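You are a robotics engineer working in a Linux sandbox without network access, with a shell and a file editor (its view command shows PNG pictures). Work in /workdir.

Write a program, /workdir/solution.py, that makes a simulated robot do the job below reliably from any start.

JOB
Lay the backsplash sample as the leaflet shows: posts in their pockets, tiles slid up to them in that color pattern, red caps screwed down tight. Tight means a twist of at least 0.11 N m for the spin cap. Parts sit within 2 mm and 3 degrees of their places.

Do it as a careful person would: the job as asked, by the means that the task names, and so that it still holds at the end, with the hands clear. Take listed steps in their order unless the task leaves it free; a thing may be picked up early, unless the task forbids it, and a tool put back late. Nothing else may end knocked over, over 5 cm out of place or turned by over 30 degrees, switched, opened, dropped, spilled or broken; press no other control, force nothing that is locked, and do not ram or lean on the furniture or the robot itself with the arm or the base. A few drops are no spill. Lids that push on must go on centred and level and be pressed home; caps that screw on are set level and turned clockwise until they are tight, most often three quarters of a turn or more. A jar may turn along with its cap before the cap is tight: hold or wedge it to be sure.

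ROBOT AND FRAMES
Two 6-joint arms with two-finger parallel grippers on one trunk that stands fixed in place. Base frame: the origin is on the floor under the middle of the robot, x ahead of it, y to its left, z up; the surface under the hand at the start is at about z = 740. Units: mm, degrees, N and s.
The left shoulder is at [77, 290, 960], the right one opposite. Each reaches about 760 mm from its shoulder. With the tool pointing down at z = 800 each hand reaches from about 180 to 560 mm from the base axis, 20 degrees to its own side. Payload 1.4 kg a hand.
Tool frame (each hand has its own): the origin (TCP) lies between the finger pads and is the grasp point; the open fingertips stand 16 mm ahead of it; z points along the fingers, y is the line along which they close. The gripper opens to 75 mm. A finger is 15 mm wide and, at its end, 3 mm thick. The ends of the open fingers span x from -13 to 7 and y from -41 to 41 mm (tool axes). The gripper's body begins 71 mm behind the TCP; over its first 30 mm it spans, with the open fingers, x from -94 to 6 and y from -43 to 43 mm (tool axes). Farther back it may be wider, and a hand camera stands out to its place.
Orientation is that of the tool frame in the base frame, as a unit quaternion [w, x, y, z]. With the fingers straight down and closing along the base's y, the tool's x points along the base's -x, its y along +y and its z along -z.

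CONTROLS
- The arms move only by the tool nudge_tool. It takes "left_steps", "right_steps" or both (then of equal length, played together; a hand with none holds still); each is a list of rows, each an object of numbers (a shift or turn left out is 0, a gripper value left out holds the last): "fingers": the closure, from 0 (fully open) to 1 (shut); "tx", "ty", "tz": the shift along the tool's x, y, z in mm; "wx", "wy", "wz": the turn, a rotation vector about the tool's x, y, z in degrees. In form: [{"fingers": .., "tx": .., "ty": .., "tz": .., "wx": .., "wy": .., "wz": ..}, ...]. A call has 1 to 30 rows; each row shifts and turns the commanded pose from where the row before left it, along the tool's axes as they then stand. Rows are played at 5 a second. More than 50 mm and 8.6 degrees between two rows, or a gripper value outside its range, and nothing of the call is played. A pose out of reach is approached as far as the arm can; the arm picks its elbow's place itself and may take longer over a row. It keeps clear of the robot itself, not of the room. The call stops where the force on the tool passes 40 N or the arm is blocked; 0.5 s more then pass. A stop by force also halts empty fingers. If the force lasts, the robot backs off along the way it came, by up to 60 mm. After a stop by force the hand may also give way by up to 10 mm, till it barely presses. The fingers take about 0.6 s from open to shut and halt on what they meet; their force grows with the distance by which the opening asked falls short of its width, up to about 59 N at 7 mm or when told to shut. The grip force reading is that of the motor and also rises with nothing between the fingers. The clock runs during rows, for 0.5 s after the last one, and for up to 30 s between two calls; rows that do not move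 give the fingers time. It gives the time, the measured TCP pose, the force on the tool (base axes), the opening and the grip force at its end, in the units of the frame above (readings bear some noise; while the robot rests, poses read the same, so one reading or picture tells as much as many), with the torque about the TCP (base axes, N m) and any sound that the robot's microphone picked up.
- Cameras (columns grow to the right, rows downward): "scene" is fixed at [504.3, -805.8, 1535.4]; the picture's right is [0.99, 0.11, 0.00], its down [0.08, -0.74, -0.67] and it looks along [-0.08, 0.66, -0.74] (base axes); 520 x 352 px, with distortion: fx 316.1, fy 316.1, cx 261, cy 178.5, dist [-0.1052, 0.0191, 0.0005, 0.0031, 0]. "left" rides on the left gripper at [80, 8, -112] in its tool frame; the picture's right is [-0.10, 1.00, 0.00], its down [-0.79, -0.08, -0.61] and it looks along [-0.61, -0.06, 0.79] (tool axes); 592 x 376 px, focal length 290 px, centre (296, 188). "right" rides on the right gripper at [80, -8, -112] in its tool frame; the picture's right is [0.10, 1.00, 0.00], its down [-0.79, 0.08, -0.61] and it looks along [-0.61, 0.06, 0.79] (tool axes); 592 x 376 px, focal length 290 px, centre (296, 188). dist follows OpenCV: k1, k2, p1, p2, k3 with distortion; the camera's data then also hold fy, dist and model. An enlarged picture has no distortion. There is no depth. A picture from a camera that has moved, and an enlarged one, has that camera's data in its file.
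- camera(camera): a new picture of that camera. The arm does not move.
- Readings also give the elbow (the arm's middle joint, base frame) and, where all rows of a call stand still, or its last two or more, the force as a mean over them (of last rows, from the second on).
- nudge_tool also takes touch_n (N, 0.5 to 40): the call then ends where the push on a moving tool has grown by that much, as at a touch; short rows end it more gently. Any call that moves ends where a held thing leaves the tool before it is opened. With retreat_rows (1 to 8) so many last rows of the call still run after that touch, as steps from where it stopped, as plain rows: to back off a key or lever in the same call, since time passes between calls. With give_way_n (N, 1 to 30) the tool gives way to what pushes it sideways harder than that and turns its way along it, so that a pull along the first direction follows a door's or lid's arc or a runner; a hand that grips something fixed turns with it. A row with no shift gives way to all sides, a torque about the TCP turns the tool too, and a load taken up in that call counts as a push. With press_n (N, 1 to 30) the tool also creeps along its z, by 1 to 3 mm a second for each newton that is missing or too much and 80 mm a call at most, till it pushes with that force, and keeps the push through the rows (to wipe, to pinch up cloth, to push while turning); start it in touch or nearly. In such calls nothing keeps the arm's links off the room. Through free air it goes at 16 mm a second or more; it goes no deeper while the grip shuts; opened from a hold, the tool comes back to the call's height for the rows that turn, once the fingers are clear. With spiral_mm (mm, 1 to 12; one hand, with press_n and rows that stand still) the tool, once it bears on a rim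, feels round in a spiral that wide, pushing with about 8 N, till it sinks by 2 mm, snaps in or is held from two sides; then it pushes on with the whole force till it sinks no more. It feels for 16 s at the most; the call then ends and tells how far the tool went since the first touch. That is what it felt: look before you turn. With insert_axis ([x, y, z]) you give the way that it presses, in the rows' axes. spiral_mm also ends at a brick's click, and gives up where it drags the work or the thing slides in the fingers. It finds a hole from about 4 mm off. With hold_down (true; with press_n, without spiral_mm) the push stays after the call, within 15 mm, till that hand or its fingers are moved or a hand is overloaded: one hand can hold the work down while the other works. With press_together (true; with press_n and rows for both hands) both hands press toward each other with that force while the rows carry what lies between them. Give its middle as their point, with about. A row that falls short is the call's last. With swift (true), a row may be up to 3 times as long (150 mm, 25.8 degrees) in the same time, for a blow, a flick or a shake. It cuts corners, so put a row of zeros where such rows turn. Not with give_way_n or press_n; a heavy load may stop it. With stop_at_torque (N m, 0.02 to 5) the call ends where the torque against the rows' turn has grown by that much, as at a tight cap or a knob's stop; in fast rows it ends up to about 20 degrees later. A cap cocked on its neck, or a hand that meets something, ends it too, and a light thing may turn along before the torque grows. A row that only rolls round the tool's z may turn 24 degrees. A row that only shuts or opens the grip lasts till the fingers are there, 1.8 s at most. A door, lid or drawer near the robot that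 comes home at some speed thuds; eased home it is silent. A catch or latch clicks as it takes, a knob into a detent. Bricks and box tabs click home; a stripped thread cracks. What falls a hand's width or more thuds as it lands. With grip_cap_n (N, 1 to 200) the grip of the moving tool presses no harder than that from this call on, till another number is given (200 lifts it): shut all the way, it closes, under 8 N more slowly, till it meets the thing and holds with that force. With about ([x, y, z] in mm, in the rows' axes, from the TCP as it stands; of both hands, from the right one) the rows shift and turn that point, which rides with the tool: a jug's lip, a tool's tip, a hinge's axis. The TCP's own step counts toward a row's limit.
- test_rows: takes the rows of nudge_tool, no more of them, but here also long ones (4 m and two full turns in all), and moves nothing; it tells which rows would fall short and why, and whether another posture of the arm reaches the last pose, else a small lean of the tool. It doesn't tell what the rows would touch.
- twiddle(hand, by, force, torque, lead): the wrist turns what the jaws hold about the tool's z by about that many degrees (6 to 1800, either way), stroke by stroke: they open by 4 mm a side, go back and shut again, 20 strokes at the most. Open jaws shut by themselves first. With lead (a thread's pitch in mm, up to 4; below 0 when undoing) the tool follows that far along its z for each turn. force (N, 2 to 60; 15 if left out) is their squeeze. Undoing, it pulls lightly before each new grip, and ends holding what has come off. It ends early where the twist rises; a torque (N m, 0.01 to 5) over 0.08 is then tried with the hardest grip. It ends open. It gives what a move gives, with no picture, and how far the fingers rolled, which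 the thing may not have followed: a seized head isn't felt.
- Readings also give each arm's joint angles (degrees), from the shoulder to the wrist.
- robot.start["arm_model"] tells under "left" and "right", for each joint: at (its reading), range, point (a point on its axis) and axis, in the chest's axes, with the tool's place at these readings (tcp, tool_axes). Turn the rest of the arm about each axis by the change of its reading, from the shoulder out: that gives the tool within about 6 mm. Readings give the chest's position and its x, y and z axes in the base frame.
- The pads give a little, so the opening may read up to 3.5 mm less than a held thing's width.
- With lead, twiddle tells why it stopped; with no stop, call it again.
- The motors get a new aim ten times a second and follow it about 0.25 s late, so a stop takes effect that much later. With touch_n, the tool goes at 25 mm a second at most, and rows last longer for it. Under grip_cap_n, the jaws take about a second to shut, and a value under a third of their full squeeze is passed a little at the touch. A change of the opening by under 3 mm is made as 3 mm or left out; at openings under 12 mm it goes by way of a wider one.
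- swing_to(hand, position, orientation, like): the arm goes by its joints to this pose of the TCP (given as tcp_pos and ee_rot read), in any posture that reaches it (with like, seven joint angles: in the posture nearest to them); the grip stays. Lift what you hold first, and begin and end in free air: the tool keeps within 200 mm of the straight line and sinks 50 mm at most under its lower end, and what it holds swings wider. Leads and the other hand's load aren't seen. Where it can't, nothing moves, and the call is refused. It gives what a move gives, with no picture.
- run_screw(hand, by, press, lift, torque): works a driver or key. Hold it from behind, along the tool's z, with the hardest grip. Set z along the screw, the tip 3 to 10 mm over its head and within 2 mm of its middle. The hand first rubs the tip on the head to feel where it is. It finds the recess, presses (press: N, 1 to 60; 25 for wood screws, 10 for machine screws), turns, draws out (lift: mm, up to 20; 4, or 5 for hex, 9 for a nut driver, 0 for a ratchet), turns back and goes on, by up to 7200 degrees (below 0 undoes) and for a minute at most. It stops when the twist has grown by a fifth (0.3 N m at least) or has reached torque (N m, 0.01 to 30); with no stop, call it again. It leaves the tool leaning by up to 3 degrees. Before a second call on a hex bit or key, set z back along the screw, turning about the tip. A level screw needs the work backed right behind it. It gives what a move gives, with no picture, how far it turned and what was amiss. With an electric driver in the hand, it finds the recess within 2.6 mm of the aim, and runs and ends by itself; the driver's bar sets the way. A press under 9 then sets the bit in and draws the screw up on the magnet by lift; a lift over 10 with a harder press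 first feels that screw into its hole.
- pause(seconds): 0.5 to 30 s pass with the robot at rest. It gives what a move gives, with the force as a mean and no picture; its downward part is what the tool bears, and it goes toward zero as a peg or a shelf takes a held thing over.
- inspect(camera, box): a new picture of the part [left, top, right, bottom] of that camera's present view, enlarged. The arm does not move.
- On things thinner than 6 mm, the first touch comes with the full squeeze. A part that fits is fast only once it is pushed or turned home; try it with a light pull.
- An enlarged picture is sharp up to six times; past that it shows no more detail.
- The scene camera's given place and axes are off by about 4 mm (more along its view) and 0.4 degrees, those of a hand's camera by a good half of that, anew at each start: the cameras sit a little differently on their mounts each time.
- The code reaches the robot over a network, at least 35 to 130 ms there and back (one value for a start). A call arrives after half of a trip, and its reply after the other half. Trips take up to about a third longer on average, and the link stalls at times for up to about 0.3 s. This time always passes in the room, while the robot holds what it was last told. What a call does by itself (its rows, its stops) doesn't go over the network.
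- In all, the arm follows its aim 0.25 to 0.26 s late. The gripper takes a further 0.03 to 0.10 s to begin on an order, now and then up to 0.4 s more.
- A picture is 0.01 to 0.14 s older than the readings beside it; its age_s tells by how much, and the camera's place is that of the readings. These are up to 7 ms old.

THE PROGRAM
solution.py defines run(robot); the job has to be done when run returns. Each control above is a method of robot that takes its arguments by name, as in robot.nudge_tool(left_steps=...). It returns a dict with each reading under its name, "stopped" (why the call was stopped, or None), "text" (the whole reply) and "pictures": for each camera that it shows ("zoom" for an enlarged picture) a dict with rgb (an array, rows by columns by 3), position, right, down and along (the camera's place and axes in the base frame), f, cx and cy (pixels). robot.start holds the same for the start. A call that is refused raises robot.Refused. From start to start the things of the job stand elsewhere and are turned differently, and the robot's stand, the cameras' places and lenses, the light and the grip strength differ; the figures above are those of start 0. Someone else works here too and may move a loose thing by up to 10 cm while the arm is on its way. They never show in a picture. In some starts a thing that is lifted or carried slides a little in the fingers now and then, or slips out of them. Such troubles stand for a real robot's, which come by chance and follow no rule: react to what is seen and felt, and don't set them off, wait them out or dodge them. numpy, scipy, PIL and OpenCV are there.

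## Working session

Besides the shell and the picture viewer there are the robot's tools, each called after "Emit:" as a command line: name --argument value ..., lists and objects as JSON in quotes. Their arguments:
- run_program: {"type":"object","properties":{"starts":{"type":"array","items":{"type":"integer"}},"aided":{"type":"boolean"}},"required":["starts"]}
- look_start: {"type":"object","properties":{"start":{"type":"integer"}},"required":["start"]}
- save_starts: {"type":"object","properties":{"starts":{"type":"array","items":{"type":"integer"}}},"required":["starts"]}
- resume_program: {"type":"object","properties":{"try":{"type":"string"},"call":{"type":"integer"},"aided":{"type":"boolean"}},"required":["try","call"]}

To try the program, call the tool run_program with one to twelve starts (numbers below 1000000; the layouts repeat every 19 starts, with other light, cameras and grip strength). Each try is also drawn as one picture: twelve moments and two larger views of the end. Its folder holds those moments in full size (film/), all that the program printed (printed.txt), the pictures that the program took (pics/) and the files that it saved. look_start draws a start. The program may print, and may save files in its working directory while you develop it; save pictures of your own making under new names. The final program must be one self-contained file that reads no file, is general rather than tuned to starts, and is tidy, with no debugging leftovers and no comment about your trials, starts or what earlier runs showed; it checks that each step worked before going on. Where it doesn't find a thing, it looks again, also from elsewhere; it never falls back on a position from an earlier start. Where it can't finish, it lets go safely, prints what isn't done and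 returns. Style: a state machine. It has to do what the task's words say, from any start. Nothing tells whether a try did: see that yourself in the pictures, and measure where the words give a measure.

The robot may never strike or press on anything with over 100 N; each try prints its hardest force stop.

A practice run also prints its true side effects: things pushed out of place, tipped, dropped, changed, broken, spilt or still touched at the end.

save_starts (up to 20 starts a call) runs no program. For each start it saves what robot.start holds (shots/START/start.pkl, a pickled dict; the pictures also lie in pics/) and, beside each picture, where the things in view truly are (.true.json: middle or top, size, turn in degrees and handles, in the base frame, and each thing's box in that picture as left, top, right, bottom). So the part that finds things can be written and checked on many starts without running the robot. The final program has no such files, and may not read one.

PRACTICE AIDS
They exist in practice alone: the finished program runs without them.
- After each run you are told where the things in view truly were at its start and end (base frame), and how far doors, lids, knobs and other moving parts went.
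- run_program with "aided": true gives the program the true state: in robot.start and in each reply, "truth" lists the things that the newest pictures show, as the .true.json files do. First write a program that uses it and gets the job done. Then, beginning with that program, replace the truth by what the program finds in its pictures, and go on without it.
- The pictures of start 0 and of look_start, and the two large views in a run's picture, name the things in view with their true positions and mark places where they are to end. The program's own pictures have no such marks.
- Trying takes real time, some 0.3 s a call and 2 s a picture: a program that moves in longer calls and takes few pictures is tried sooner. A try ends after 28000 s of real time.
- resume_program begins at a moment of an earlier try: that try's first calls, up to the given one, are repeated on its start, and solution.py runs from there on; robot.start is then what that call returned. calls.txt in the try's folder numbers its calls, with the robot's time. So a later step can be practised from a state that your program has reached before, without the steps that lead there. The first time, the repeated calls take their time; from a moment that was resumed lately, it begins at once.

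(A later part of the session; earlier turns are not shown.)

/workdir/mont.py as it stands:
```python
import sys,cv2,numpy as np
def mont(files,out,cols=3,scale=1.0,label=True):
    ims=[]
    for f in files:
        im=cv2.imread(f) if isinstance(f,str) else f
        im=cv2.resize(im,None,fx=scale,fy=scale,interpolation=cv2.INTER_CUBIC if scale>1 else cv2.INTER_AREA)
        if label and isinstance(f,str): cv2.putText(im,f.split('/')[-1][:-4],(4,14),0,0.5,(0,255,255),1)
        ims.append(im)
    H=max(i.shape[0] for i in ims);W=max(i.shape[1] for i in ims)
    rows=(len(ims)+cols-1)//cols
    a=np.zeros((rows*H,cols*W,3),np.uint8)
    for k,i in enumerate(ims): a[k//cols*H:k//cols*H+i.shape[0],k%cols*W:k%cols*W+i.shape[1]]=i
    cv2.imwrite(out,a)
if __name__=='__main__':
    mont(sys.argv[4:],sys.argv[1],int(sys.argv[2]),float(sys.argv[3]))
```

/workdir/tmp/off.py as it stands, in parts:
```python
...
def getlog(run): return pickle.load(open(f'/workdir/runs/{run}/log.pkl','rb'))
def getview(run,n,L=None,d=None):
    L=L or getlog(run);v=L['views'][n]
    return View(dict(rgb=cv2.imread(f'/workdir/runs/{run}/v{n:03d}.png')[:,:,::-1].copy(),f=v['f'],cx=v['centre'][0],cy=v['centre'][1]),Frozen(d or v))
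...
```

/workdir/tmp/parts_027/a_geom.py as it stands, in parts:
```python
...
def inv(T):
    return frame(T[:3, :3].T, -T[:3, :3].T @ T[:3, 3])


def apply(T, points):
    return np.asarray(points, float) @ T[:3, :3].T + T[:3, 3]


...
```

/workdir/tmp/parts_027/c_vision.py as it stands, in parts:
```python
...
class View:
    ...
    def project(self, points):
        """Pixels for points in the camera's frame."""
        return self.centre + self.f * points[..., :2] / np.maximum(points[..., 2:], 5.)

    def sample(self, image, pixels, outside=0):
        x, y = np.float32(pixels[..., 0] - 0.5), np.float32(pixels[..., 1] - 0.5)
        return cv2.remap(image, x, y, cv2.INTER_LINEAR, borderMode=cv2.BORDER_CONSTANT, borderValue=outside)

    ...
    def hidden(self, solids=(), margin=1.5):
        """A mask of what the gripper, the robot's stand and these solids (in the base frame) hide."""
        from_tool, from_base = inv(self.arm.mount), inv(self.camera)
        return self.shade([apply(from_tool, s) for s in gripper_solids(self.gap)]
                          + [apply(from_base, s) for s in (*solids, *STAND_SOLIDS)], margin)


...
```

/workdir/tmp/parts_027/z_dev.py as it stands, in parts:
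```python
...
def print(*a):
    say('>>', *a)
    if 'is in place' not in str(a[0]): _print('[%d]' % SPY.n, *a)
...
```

View /workdir/tmp/m.png

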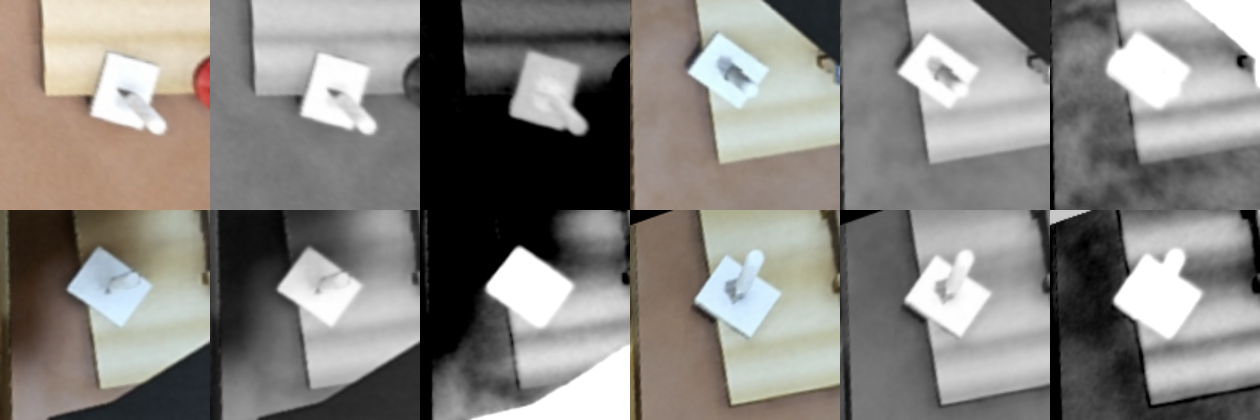

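```bash
cd /workdir/tmp; cat > t65.py <<'EOF'
from off import *
np.set_printoptions(precision=2,suppress=True,linewidth=220)
res={}
for d in sorted(glob.glob('../runs/02[5-7]_*')+glob.glob('../runs/030_*')):
    run=os.path.basename(d);L=getlog(run);by={'left':[],'right':[]};seen=set()
    for f in L['fits']:
        n=f['views'][0]['n']
        if f['kind']=='board' and f['res']['support']>0.8 and n not in seen and n and len(by[f['views'][0]['hand']])<14:
            seen.add(n);v=getview(run,n,L,f['views'][0])
            pts=np.array([(x,y,0) for x in range(-175,176,10) for y in (-92,-84,-76,76,84,92)],float)
            px=v.project(apply(inv(v.camera)@f['res']['pose'],pts))[None];ok=v.sample(v.hidden(),px,255)[0]==0
            if ok.sum()<20: continue
            c=v.sample(v.rgb,px)[0][ok];m=np.median(c,0)
            by[v.arm.hand].append((np.median(c[:,0]/c[:,1]),np.median(c[:,2]/c[:,1]),m[1]))
    res[run]=by
    print(run,*['%s R/G %s B/G %s G %s'%(h[0],*[np.percentile(np.array(by[h])[:,k],[0,50,100]) if k<2 else np.int32(np.percentile(np.array(by[h])[:,k],[0,50,100])) for k in range(3)]) for h in by if by[h]],sep=' | ')
EOF
python3 t65.py
```

```text
025_start57 | l R/G [1.05 1.05 1.05] B/G [0.96 0.96 0.96] G [148 154 159] | r R/G [1.02 1.02 1.03] B/G [0.97 0.98 0.98] G [137 138 165]
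025_start58 | l R/G [0.99 1.   1.01] B/G [0.98 1.01 1.02] G [157 181 195] | r R/G [1.03 1.04 1.05] B/G [0.93 0.97 0.98] G [161 184 197]
025_start59 | l R/G [0.98 0.99 0.99] B/G [0.95 0.98 1.  ] G [158 172 185] | r R/G [1.01 1.02 1.03] B/G [0.92 0.95 0.97] G [140 162 177]
025_start60 | l R/G [1.04 1.04 1.05] B/G [0.92 0.94 0.95] G [156 175 194] | r R/G [1.09 1.09 1.1 ] B/G [0.9  0.91 0.92] G [150 171 191]
025_start62 | l R/G [0.99 0.99 0.99] B/G [0.97 0.98 0.99] G [186 197 222] | r R/G [1.03 1.03 1.04] B/G [0.88 0.91 0.93] G [157 180 203]
025_start63 | l R/G [0.98 0.98 0.99] B/G [0.97 1.   1.01] G [143 158 173] | r R/G [0.96 0.96 0.96] B/G [1.03 1.04 1.04] G [159 174 187]
025_start64 | l R/G [1.01 1.02 1.03] B/G [0.91 0.94 0.94] G [153 165 176] | r R/G [1.04 1.05 1.06] B/G [0.91 0.92 0.93] G [135 150 165]
025_start68 | l R/G [1.   1.   1.01] B/G [1.03 1.03 1.03] G [159 174 183] | r R/G [1.03 1.03 1.04] B/G [0.97 0.98 0.99] G [142 181 198]
025_start69 | l R/G [0.95 0.95 0.96] B/G [0.89 0.94 0.95] G [127 145 161] | r R/G [1.   1.   1.01] B/G [0.9  0.94 0.95] G [105 139 148]
025_start70 | l R/G [1.01 1.02 1.02] B/G [0.93 0.99 1.  ] G [142 152 155] | r R/G [0.99 0.99 1.  ] B/G [0.98 0.99 0.99] G [174 202 217]
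025_start71 | l R/G [0.98 0.99 0.99] B/G [0.96 0.98 0.99] G [178 196 211] | r R/G [1.   1.01 1.02] B/G [0.94 0.96 0.97] G [105 170 191]
025_start86 | l R/G [0.99 0.99 1.  ] B/G [0.93 0.97 0.97] G [146 165 202] | r R/G [1.02 1.02 1.03] B/G [0.92 0.94 0.95] G [154 176 206]
026_start105 | l R/G [0.99 1.   1.01] B/G [0.91 0.97 0.97] G [163 185 193] | r R/G [1.04 1.04 1.05] B/G [0.9  0.94 0.95] G [148 170 191]
026_start76 | l R/G [1.02 1.02 1.02] B/G [0.93 0.95 0.96] G [137 157 165] | r R/G [1. 1. 1.] B/G [0.97 0.98 0.99] G [104 162 181]
026_start79 | l R/G [0.97 0.98 0.98] B/G [0.92 0.97 0.98] G [118 152 187] | r R/G [0.96 0.97 0.97] B/G [0.96 0.97 0.98] G [156 168 182]
026_start80 | l R/G [1.01 1.01 1.02] B/G [0.93 0.98 0.99] G [140 149 160] | r R/G [1.01 1.02 1.03] B/G [0.96 0.97 0.98] G [129 150 165]
026_start84 | l R/G [1.03 1.07 1.07] B/G [0.89 0.93 0.93] G [171 193 204] | r R/G [1.02 1.02 1.03] B/G [0.92 0.94 0.95] G [163 175 195]
026_start85 | l R/G [1.03 1.04 1.04] B/G [0.93 0.96 0.97] G [147 158 168] | r R/G [1.01 1.02 1.03] B/G [0.95 0.96 0.97] G [162 174 193]
026_start91 | l R/G [1.06 1.06 1.07] B/G [0.92 0.96 0.97] G [143 154 171] | r R/G [1.05 1.06 1.11] B/G [0.87 0.95 0.96] G [ 83 153 169]
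026_start92 | l R/G [1.06 1.06 1.07] B/G [0.88 0.91 0.93] G [143 175 190] | r R/G [1.06 1.07 1.11] B/G [0.87 0.92 0.93] G [149 192 209]
026_start93 | l R/G [0.99 1.   1.  ] B/G [0.95 0.96 0.97] G [167 183 187] | r R/G [1.01 1.01 1.02] B/G [0.94 0.95 0.96] G [154 162 179]
026_start94 | l R/G [1.02 1.04 1.05] B/G [nan nan nan] G [152 166 179] | r R/G [1.05 1.06 1.06] B/G [0.93 0.94 0.95] G [127 148 175]
026_start95 | l R/G [1.   1.   1.01] B/G [0.95 0.97 0.97] G [146 171 189] | r R/G [1.03 1.03 1.04] B/G [0.95 0.96 0.96] G [112 196 214]
026_start98 | l R/G [1.04 1.05 1.06] B/G [0.89 0.92 0.94] G [115 169 195] | r R/G [1.03 1.03 1.05] B/G [0.91 0.93 0.93] G [145 179 202]
027_start112 | l R/G [0.97 0.99 0.99] B/G [0.99 0.99 1.  ] G [179 186 204] | r R/G [0.95 0.95 0.96] B/G [1.   1.01 1.02] G [155 171 180]
027_start113 | l R/G [0.99 1.   1.01] B/G [nan nan nan] G [157 172 188] | r R/G [0.98 0.99 0.99] B/G [0.93 0.96 0.97] G [163 185 204]
027_start118 | l R/G [0.98 0.99 0.99] B/G [0.94 0.97 0.97] G [169 185 199] | r R/G [0.98 0.99 0.99] B/G [0.95 0.96 0.96] G [165 182 187]
027_start122 | l R/G [0.95 0.96 0.96] B/G [0.95 1.   1.01] G [151 167 185] | r R/G [1.   1.01 1.01] B/G [0.93 0.97 0.98] G [155 166 182]
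027_start123 | l R/G [0.89 0.89 0.9 ] B/G [1.02 1.02 1.03] G [190 204 229] | r R/G [0.99 0.99 0.99] B/G [0.97 0.98 0.98] G [177 190 200]
027_start124 | l R/G [1.   1.   1.01] B/G [0.9  0.94 0.95] G [169 181 199] | r R/G [0.97 0.97 0.98] B/G [0.93 0.96 0.98] G [168 190 202]
030_start112 | l R/G [0.97 0.99 0.99] B/G [0.99 0.99 1.  ] G [163 184 190] | r R/G [0.95 0.95 0.96] B/G [1.   1.01 1.02] G [156 169 188]
030_start116 | l R/G [1.06 1.07 1.09] B/G [0.88 0.91 0.93] G [140 149 166] | r R/G [1.06 1.07 1.08] B/G [0.89 0.92 0.94] G [136 144 173]
030_start117 | l R/G [1.   1.01 1.02] B/G [0.93 0.98 0.99] G [170 184 206] | r R/G [0.99 1.   1.  ] B/G [0.95 0.96 0.97] G [120 176 198]
030_start121 | l R/G [0.98 0.99 1.  ] B/G [0.92 0.95 0.96] G [158 173 201] | r R/G [1.   1.01 1.01] B/G [0.95 0.96 0.97] G [147 171 195]
030_start123 | l R/G [0.89 0.89 0.9 ] B/G [0.97 1.02 1.03] G [186 204 220] | r R/G [0.98 0.99 0.99] B/G [0.96 0.98 0.98] G [175 191 200]
030_start129 | l R/G [1.07 1.08 1.09] B/G [0.89 0.94 0.95] G [146 159 169] | r R/G [0.99 1.   1.03] B/G [0.94 0.99 1.  ] G [ 78 159 173]
030_start130 | l R/G [1.   1.01 1.02] B/G [0.93 0.96 0.97] G [171 180 191] | r R/G [1.02 1.02 1.02] B/G [0.93 0.95 0.96] G [ 86 172 191]
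030_start131 | l R/G [0.97 0.98 0.99] B/G [0.98 0.99 0.99] G [180 193 208] | r R/G [1.03 1.04 1.04] B/G [0.93 0.94 0.95] G [157 172 185]
030_start137 | l R/G [1.01 1.02 1.02] B/G [0.92 0.96 0.97] G [170 188 205] | r R/G [1.03 1.04 1.04] B/G [0.92 0.94 0.95] G [150 174 209]
030_start141 | l R/G [1.   1.01 1.01] B/G [0.91 0.95 0.96] G [173 190 207] | r R/G [0.96 0.97 0.97] B/G [0.93 0.97 0.98] G [159 171 177]
030_start142 | l R/G [1.01 1.01 1.02] B/G [0.92 0.96 0.97] G [167 174 196] | r R/G [1.01 1.01 1.02] B/G [0.94 0.95 0.95] G [152 177 189]
030_start143 | l R/G [0.97 0.97 0.97] B/G [1.05 1.05 1.06] G [181 203 208] | r R/G [0.89 0.89 0.89] B/G [1.12 1.12 1.12] G [203 203 203]/workdir/tmp/t65.py:14: RuntimeWarning: divide by zero encountered in divide
  by[v.arm.hand].append((np.median(c[:,0]/c[:,1]),np.median(c[:,2]/c[:,1]),m[1]))
/workdir/tmp/t65.py:14: RuntimeWarning: invalid value encountered in divide
  by[v.arm.hand].append((np.median(c[:,0]/c[:,1]),np.median(c[:,2]/c[:,1]),m[1]))
```

```bash
cd /workdir; ls; ls parts; wc -l parts/*.py; cat build.sh; cat parts/c_vision.py
```

```text
__pycache__
build.sh
exp
mont.py
parts
pics
runs
shots
solution.py
src
start0
tmp
a_geom.py
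b_shapes.py
c_vision.py
d_robot.py
e_plan.py
f_job.py
z_dev.py
  173 parts/a_geom.py
  119 parts/b_shapes.py
  290 parts/c_vision.py
  270 parts/d_robot.py
  342 parts/e_plan.py
  584 parts/f_job.py
  139 parts/z_dev.py
 1917 total
#!/bin/bash
# ./build.sh [final]
cd /workdir; cat parts/a_geom.py parts/b_shapes.py parts/c_vision.py parts/d_robot.py parts/e_plan.py parts/f_job.py > solution.py
if [ "$1" != final ]; then cat parts/z_dev.py "$@" >> solution.py; fi
python3 -m py_compile solution.py

# ---------------------------------------------------------------- pictures

class View:
    """A picture from a hand's camera, with the readings that go with it."""

    def __init__(self, picture, arm):
        self.rgb = np.asarray(picture['rgb'], np.float32)
        self.f, self.centre = picture['f'], np.array([picture['cx'], picture['cy']])
        self.arm, self.q, self.gap = arm, arm.q.copy(), arm.gap

    @property
    def tool(self):
        return self.arm.true_pose(self.q)

    @property
    def camera(self):
        return self.tool @ self.arm.mount

    def project(self, points):
        """Pixels for points in the camera's frame."""
        return self.centre + self.f * points[..., :2] / np.maximum(points[..., 2:], 5.)

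    def sample(self, image, pixels, outside=0):
        x, y = np.float32(pixels[..., 0] - 0.5), np.float32(pixels[..., 1] - 0.5)
        return cv2.remap(image, x, y, cv2.INTER_LINEAR, borderMode=cv2.BORDER_CONSTANT, borderValue=outside)

    def shade(self, solids, margin):
        """A mask of the pixels that these solids (in the camera's frame) hide, grown by a margin in mm."""
        mask = np.zeros(self.rgb.shape[:2], np.uint8)
        for solid in solids:
            if solid[:, 2].min() > 5:
                hull = cv2.convexHull(np.int32(np.clip(self.project(solid), -9000, 9000)))
                cv2.fillConvexPoly(mask, hull, 255)
                cv2.polylines(mask, [hull], True, 255, int(np.clip(2 * margin * self.f / solid[:, 2].max(), 1, 80)))
        return mask

    def hidden(self, solids=(), margin=1.5):
        """A mask of what the gripper, the robot's stand and these solids (in the base frame) hide."""
        from_tool, from_base = inv(self.arm.mount), inv(self.camera)
        return self.shade([apply(from_tool, s) for s in gripper_solids(self.gap)]
                          + [apply(from_base, s) for s in (*solids, *STAND_SOLIDS)], margin)


def trace(contour, T, view, spacing):
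    """Points along a contour, as seen with the thing at T in the camera's frame, and their outward normals."""
    ring = contour.vertices
    if contour.form == 'solid':
        ring = ring[cv2.convexHull(np.float32(view.project(apply(T, ring))), clockwise=True, returnPoints=False).ravel()]
    if contour.form in ('solid', 'face'):
        ring = np.r_[ring, ring[:1]]
    sides = np.diff(ring, axis=0)
    lengths = norm(sides)
    ends = np.cumsum(lengths)
    along = np.arange(spacing / 2, ends[-1], spacing * (2 if ends[-1] > 600 else 1))
    index = np.searchsorted(ends, along)
    left = ends[index] - along
    keep = (lengths[index] < 10) | (np.minimum(left, lengths[index] - left) > 1.5)
    index, left = index[keep], left[keep]
    tangents = sides[index] / lengths[index, None]
    points = ring[index + 1] - tangents * left[:, None]
    step = view.project(apply(T, points + 0.1 * tangents)) - view.project(apply(T, points))
    return points, np.c_[-step[:, 1], step[:, 0]] / (norm(step)[:, None] + 1e-9)


def match(shape, T, view, mask, reach):
    """Searches across each contour, within reach (mm). Gives points, normals, found pixels and strengths."""
    rows = []
    for contour in shape.contours:
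        points, normals = trace(contour, T, view, shape.spacing)
        seen = apply(T, points)
        pixels = view.project(seen)
        covers = [c.vertices for c in shape.contours if c.form == 'solid' and c is not contour]
        covers = covers if contour.form == 'solid' else shape.solids[1:] if contour.wall else []
        blind = mask | view.shade([apply(T, c) for c in covers], 1.) if covers else mask
        free = (view.sample(blind, pixels[None], 255)[0] == 0) & (seen[:, 2] > 30) if len(points) else []
        if not np.any(free):
            continue
        points, normals, seen, pixels = points[free], normals[free], seen[free], pixels[free]
        scale = view.f / np.median(seen[:, 2])
        blur = max(0.7, 0.3 * scale)
        pad = 3 * blur + scale * (4 if contour.form == 'ridge' else contour.wall)
        offsets = np.arange(-np.ceil(reach * scale + pad), np.ceil(reach * scale + pad) + 0.1, 0.5)
        rays = pixels[:, None] + offsets[:, None] * normals[:, None]
        rgb = view.sample(view.rgb, rays)
        tone = contour.tone(rgb)
        blocked = view.sample(blind, rays, 255) > 0
        if contour.form == 'ridge':
            width = max(1.6 * scale, 1.)
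            score = 2.5 * (gaussian_filter1d(tone, 1.5 * width, axis=1) - gaussian_filter1d(tone, 4 * width, axis=1))
        else:
            score = -5 * blur * gaussian_filter1d(tone, 2 * blur, axis=1, order=1)
        if contour.tone is pale:  # In the shade, a white thing can be darker than what lies behind it.
            step = gaussian_filter1d(rgb / (rgb.mean((1, 2), keepdims=True) + 25), 2 * blur, axis=1, order=1)
            score = np.maximum(score, 1.2 * blur * norm(step))
        score[cv2.dilate(np.uint8(blocked), np.ones((1, 2 * int(2 * blur) + 1))) > 0] = 0
        if contour.wall:
            drop = ((view.project(apply(T, points - contour.wall * UP)) - pixels) * normals).sum(1)
            lower = np.minimum(np.arange(len(offsets)) + np.int32(2 * np.maximum(drop, 0))[:, None], len(offsets) - 1)
            score = np.sqrt(np.maximum(score, 0) + 0.003)
            score = (0.6 * score + 0.4 * np.take_along_axis(score, lower, 1)) ** 2
        near = np.exp(-0.5 * (offsets / (reach * scale)) ** 2) * (abs(offsets) <= 1.2 * reach * scale + 1)
        peak = np.pad((score[:, 1:-1] >= score[:, :-2]) & (score[:, 1:-1] > score[:, 2:]), ((0, 0), (1, 1)))
        best = np.clip((score * near * peak).argmax(1), 1, len(offsets) - 2)
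        a, b, c = (score[np.arange(len(best)), best + k] for k in (-1, 0, 1))
        found = offsets[best] + 0.25 * np.clip((a - c) / np.minimum(a - 2 * b + c, -1e-9), -1, 1)
        strength = np.clip(b / 0.12, 0, 1) * (b > 0.04) * (near[best] > 0)
        rows.append(np.c_[points, normals, pixels + found[:, None] * normals, strength])
    return np.concatenate(rows) if rows else np.zeros((0, 8))


@dataclass
class Fit:
    """A measured pose. Support is the share of the contour in sight that agrees with it, length that part in mm."""
    pose: np.ndarray
    support: float
    length: float
    information: np.ndarray
    surprise: float = 0.

    def good(self, support=0.6, length=40.):
        return self.support >= support and self.length >= length

    @property
    def merit(self):
        return self.length * (self.support - 0.012 * self.surprise ** 2)


def is_hollow(view, T):
    """Whether the foot of a post at T (in the camera's frame) is darker than what lies round it, like a pocket."""
    ring = circle(1., 0., 24)
    ring /= abs(ring).max(1, keepdims=True)
    rings = np.array([ring * (FOOT[0] / 2 + d, FOOT[1] / 2 + d, 0) + FOOT_HEIGHT * UP for d in (-4, 7)])
    inside, outside = view.sample(view.rgb, view.project(apply(T, rings)))[..., 2] + 10
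    return np.median(inside / outside) < 0.8


def fit(shape, view, guess, spread, reaches, mask):
    """Moves a shape from the guess, which is good to this spread in its own axes, onto its edges in a picture."""
    from_base, prior = inv(view.camera), np.diag(1 / np.square(np.asarray(spread, float)))
    pose = guess
    for reach in reaches:
        points, normals, pixels, strength = np.hsplit(match(shape, from_base @ pose, view, mask, reach), (3, 5, 7))
        if len(points) < 6:
            return Fit(guess, 0., 0., prior)
        for slack in (0.5, 0.3, 0.2, 0.15):
            T = from_base @ pose
            seen = apply(T, points)
            depth = seen[:, 2]
            miss = ((view.project(seen) - pixels) * normals).sum(1) * depth / view.f
            pull = np.c_[normals, -(normals * seen[:, :2]).sum(1) / depth] @ T[:3, :3]
            J = np.c_[pull, np.radians(np.cross(points, pull))]
            noise = np.hypot(0.25, 0.6 * depth / view.f)
            weight = strength[:, 0] / noise ** 2 / 2 / (1 + (miss / np.maximum(slack * reach, 0.7 * noise)) ** 2)
            information = prior + J.T @ (J * weight[:, None])
            gradient = prior @ twist(inv(guess) @ pose) + J.T @ (miss * weight)
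            pose = pose @ untwist(-np.linalg.solve(information, gradient))
    if shape is SHAPES['post'] and is_hollow(view, from_base @ pose):
        return Fit(guess, 0., 0., prior)
    agree, off = (strength[:, 0] > 0) & (abs(miss) < 1.5 * noise), twist(inv(guess) @ pose)
    return Fit(pose, agree.mean(), agree.sum() * shape.spacing, information, np.sqrt(off @ prior @ off))


# ---------------------------------------------------------------- finding things

WORK_AREA = ((130., 760.), (-790., 560.))


class Plan:
    """A picture laid out flat at a height, as seen from above: rows run along y, columns along x."""

    def __init__(self, view, z, step=1., radius=430.):
        self.step, self.z, self.eye = step, z, view.camera[:3, 3]
        axes = [np.arange(max(low, c - radius), max(min(high, c + radius), low + 9), step)
                for (low, high), c in zip(WORK_AREA, self.eye)]
        self.origin = np.array([axes[0][0], axes[1][0]])
        x, y = np.meshgrid(*axes)
        seen = apply(inv(view.camera), np.dstack([x, y, np.full(x.shape, z)]))
        pixels = view.project(seen)
        self.rgb = view.sample(cv2.GaussianBlur(view.rgb, (0, 0), 0.6), pixels)
        self.valid = (view.sample(view.hidden(), pixels, 255) == 0) & (seen[..., 2] > 30)
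        self.valid[[0, -1]] = self.valid[:, [0, -1]] = False
        self.rim = cv2.dilate(np.uint8(~self.valid), np.ones((5, 5))) > 0

    def blobs(self, mask, opening):
        """Rectangles round the patches of a mask: pose, length, width, fill, and the share of outline cut off."""
        kernel = cv2.getStructuringElement(cv2.MORPH_ELLIPSE, (opening, opening))
        mask = cv2.morphologyEx(np.uint8(mask & self.valid), cv2.MORPH_OPEN, kernel)
        for outline in cv2.findContours(mask, cv2.RETR_EXTERNAL, cv2.CHAIN_APPROX_NONE)[0]:
            if 60 < len(outline) < 600:
                centre, (a, b), angle = cv2.minAreaRect(outline)
                pose = flat(*(self.origin + self.step * np.array(centre)), self.z, angle + 90 * (b > a))
                cut = self.rim[outline[:, 0, 1], outline[:, 0, 0]].mean()
                yield pose, max(a, b) * self.step, min(a, b) * self.step, cv2.contourArea(outline) / (a * b + 1), cut

    def masks(self, kind):
        rgb = self.rgb
        if kind == 'cap':
            return [(share(rgb, (1, -2, 1)) > level) & (rgb[..., 0] > 1.6 * rgb[..., 2]) for level in (0.19, 0.25)]
        if 'green' in kind:
            tint = np.minimum(share(rgb, (-1, 1, 0)), share(rgb, (0, 1, -1)) + 0.01)
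            return [tint > level for level in (0.012, 0.03, 0.06)]
        if 'blue' in kind:
            tint = np.minimum(share(rgb, (-0.5, 0, 0.5)), share(rgb, (0, -1, 1)))
            return [tint > level for level in (0.02, 0.05, 0.09)]
        warmth = share(rgb, (1, 0, -1))
        plain = (share(rgb, (-1, 1, 0)) < 0.035) & (warmth > -0.08)
        return [plain & (warmth < limit) & (rgb[..., 2] > level)
                for limit, levels in ((0.1, (45, 70, 95, 120, 145, 165, 185, 200, 215)), (0.06, (45, 95)), (0.03, (45, 95)))
                for level in levels]

    def guesses(self, kind):
        """Rough poses of the patches that have a thing's colour and size."""
        length, width = sorted(SHAPES[kind].size, reverse=True)
        found = []
        for mask in self.masks(kind):
            for pose, a, b, fill, cut in self.blobs(mask, 13 if kind == 'post' else 7):
                if kind == 'cap':
                    fits = 27 < b < 52 and a < 85 and fill > 0.6
                elif kind == 'post':
                    fits = 22 < b < 48 and 30 < a < 62 and fill > 0.7
                else:
                    fits = 0.85 < a / length < 1.2 and 0.8 < b / width < 1.3 and fill > 0.62
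                if fits and cut < 0.3:
                    found.append((cut - fill + abs(a / length - 1) + abs(b / width - 1), pose))
        kept = []
        for _, pose in sorted(found, key=lambda f: f[0]):
            if all(apart(pose, other) > 15 for other in kept):
                kept.append(pose)
        return kept


def board_guesses(view):
    """Rough poses of the board, from the pattern of its yellow ribs on grey."""
    plan = Plan(view, BOARD_TOP + 2, 1.5)
    tone = np.float32(yellow(plan.rgb))
    around = cv2.morphologyEx(tone, cv2.MORPH_OPEN, np.ones((7, 7)))
    ribs = np.float32((tone - around > 0.15) & (cv2.dilate(around, np.ones((7, 7))) < 0.25) & ~plan.rim)
    if ribs.sum() < 60:
        return []
    grey = np.float32(((abs(around) < 0.25) - 1.) * plan.valid)
    small = [cv2.resize(image, None, fx=1 / 3, fy=1 / 3, interpolation=cv2.INTER_AREA) for image in (ribs, grey)]
    step, half = 4.5, 48
    near = cv2.GaussianBlur(small[0], (0, 0), 1.)
    best = []
    for yaw in range(0, 360, 4):
        lines, area = np.zeros((2, 2 * half + 1, 2 * half + 1), np.float32)
        spot = lambda points: np.int32(np.round(apply(turn(z=yaw), points)[:, :2] / step + half))
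        cv2.polylines(lines, [spot(c.vertices) for c in SHAPES['board'].contours if c.form == 'ridge'], False, 1)
        cv2.fillConvexPoly(area, spot(rectangle(350, 180, 0)), 1)
        score = (cv2.filter2D(near, -1, lines, borderType=cv2.BORDER_CONSTANT)
                 + 0.015 * cv2.filter2D(small[1], -1, area, borderType=cv2.BORDER_CONSTANT))
        _, top, _, place = cv2.minMaxLoc(score)
        best.append((top, flat(*(plan.origin + step * np.array(place) + 1.5), BOARD_TOP, yaw)))
    top, pose = max(best, key=lambda b: b[0])
    return [pose, pose @ turn(z=180)] if top > 3 else []


def find_board(view):
    """The board in one picture, whichever way it lies, or None."""
    fits = [fit(SHAPES['board'], view, guess, (15, 15, 12, 4, 4, 4), (14, 10, 6, 3, 2), view.hidden())
            for guess in board_guesses(view)]
    fits.sort(key=lambda f: -f.support)
    if fits and fits[0].good(0.7, 450) and fits[0].support > fits[1].support + 0.04:
        return fits[0]
    return None


def refine(kind, view, rough, height):
    """Fits a loose thing that stands upright near a rough pose, with its underside at about this height."""
    shape, pose, mask = SHAPES[kind], levelled(rough, height), view.hidden()
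    if kind.endswith('tile'):
        return fit(shape, view, pose, (10, 10, 6, 2.25, 2.25, 8), (8, 4, 2, 1.5), mask)
    starts = [pose @ turn(z=90), pose] if kind == 'post' else [pose]
    fits = [fit(shape, view, start, (10, 10, 6, 10, 10, 20), (8, 6, 4, 2.5, 1.5, 1), mask) for start in starts]
    return max(fits, key=lambda f: f.support - 0.04 * f.surprise ** 2)


def find_parts(view, kinds):
    """The loose things of these kinds that a picture shows, as pairs of kind and fit."""
    found, plans = [], {}
    for kind in kinds:
        underside, level = {'post': (744., 747.), 'cap': (744., 757.)}.get(kind, (BOARD_TOP, BOARD_TOP + 7))
        if level not in plans:
            plans[level] = Plan(view, level)
        for rough in plans[level].guesses(kind):
            result = refine(kind, view, rough, underside)
            if result.good(0.6, 0.9 * sum(SHAPES[kind].size)) and result.surprise < 4:
                found.append((kind, result))
    return found
```

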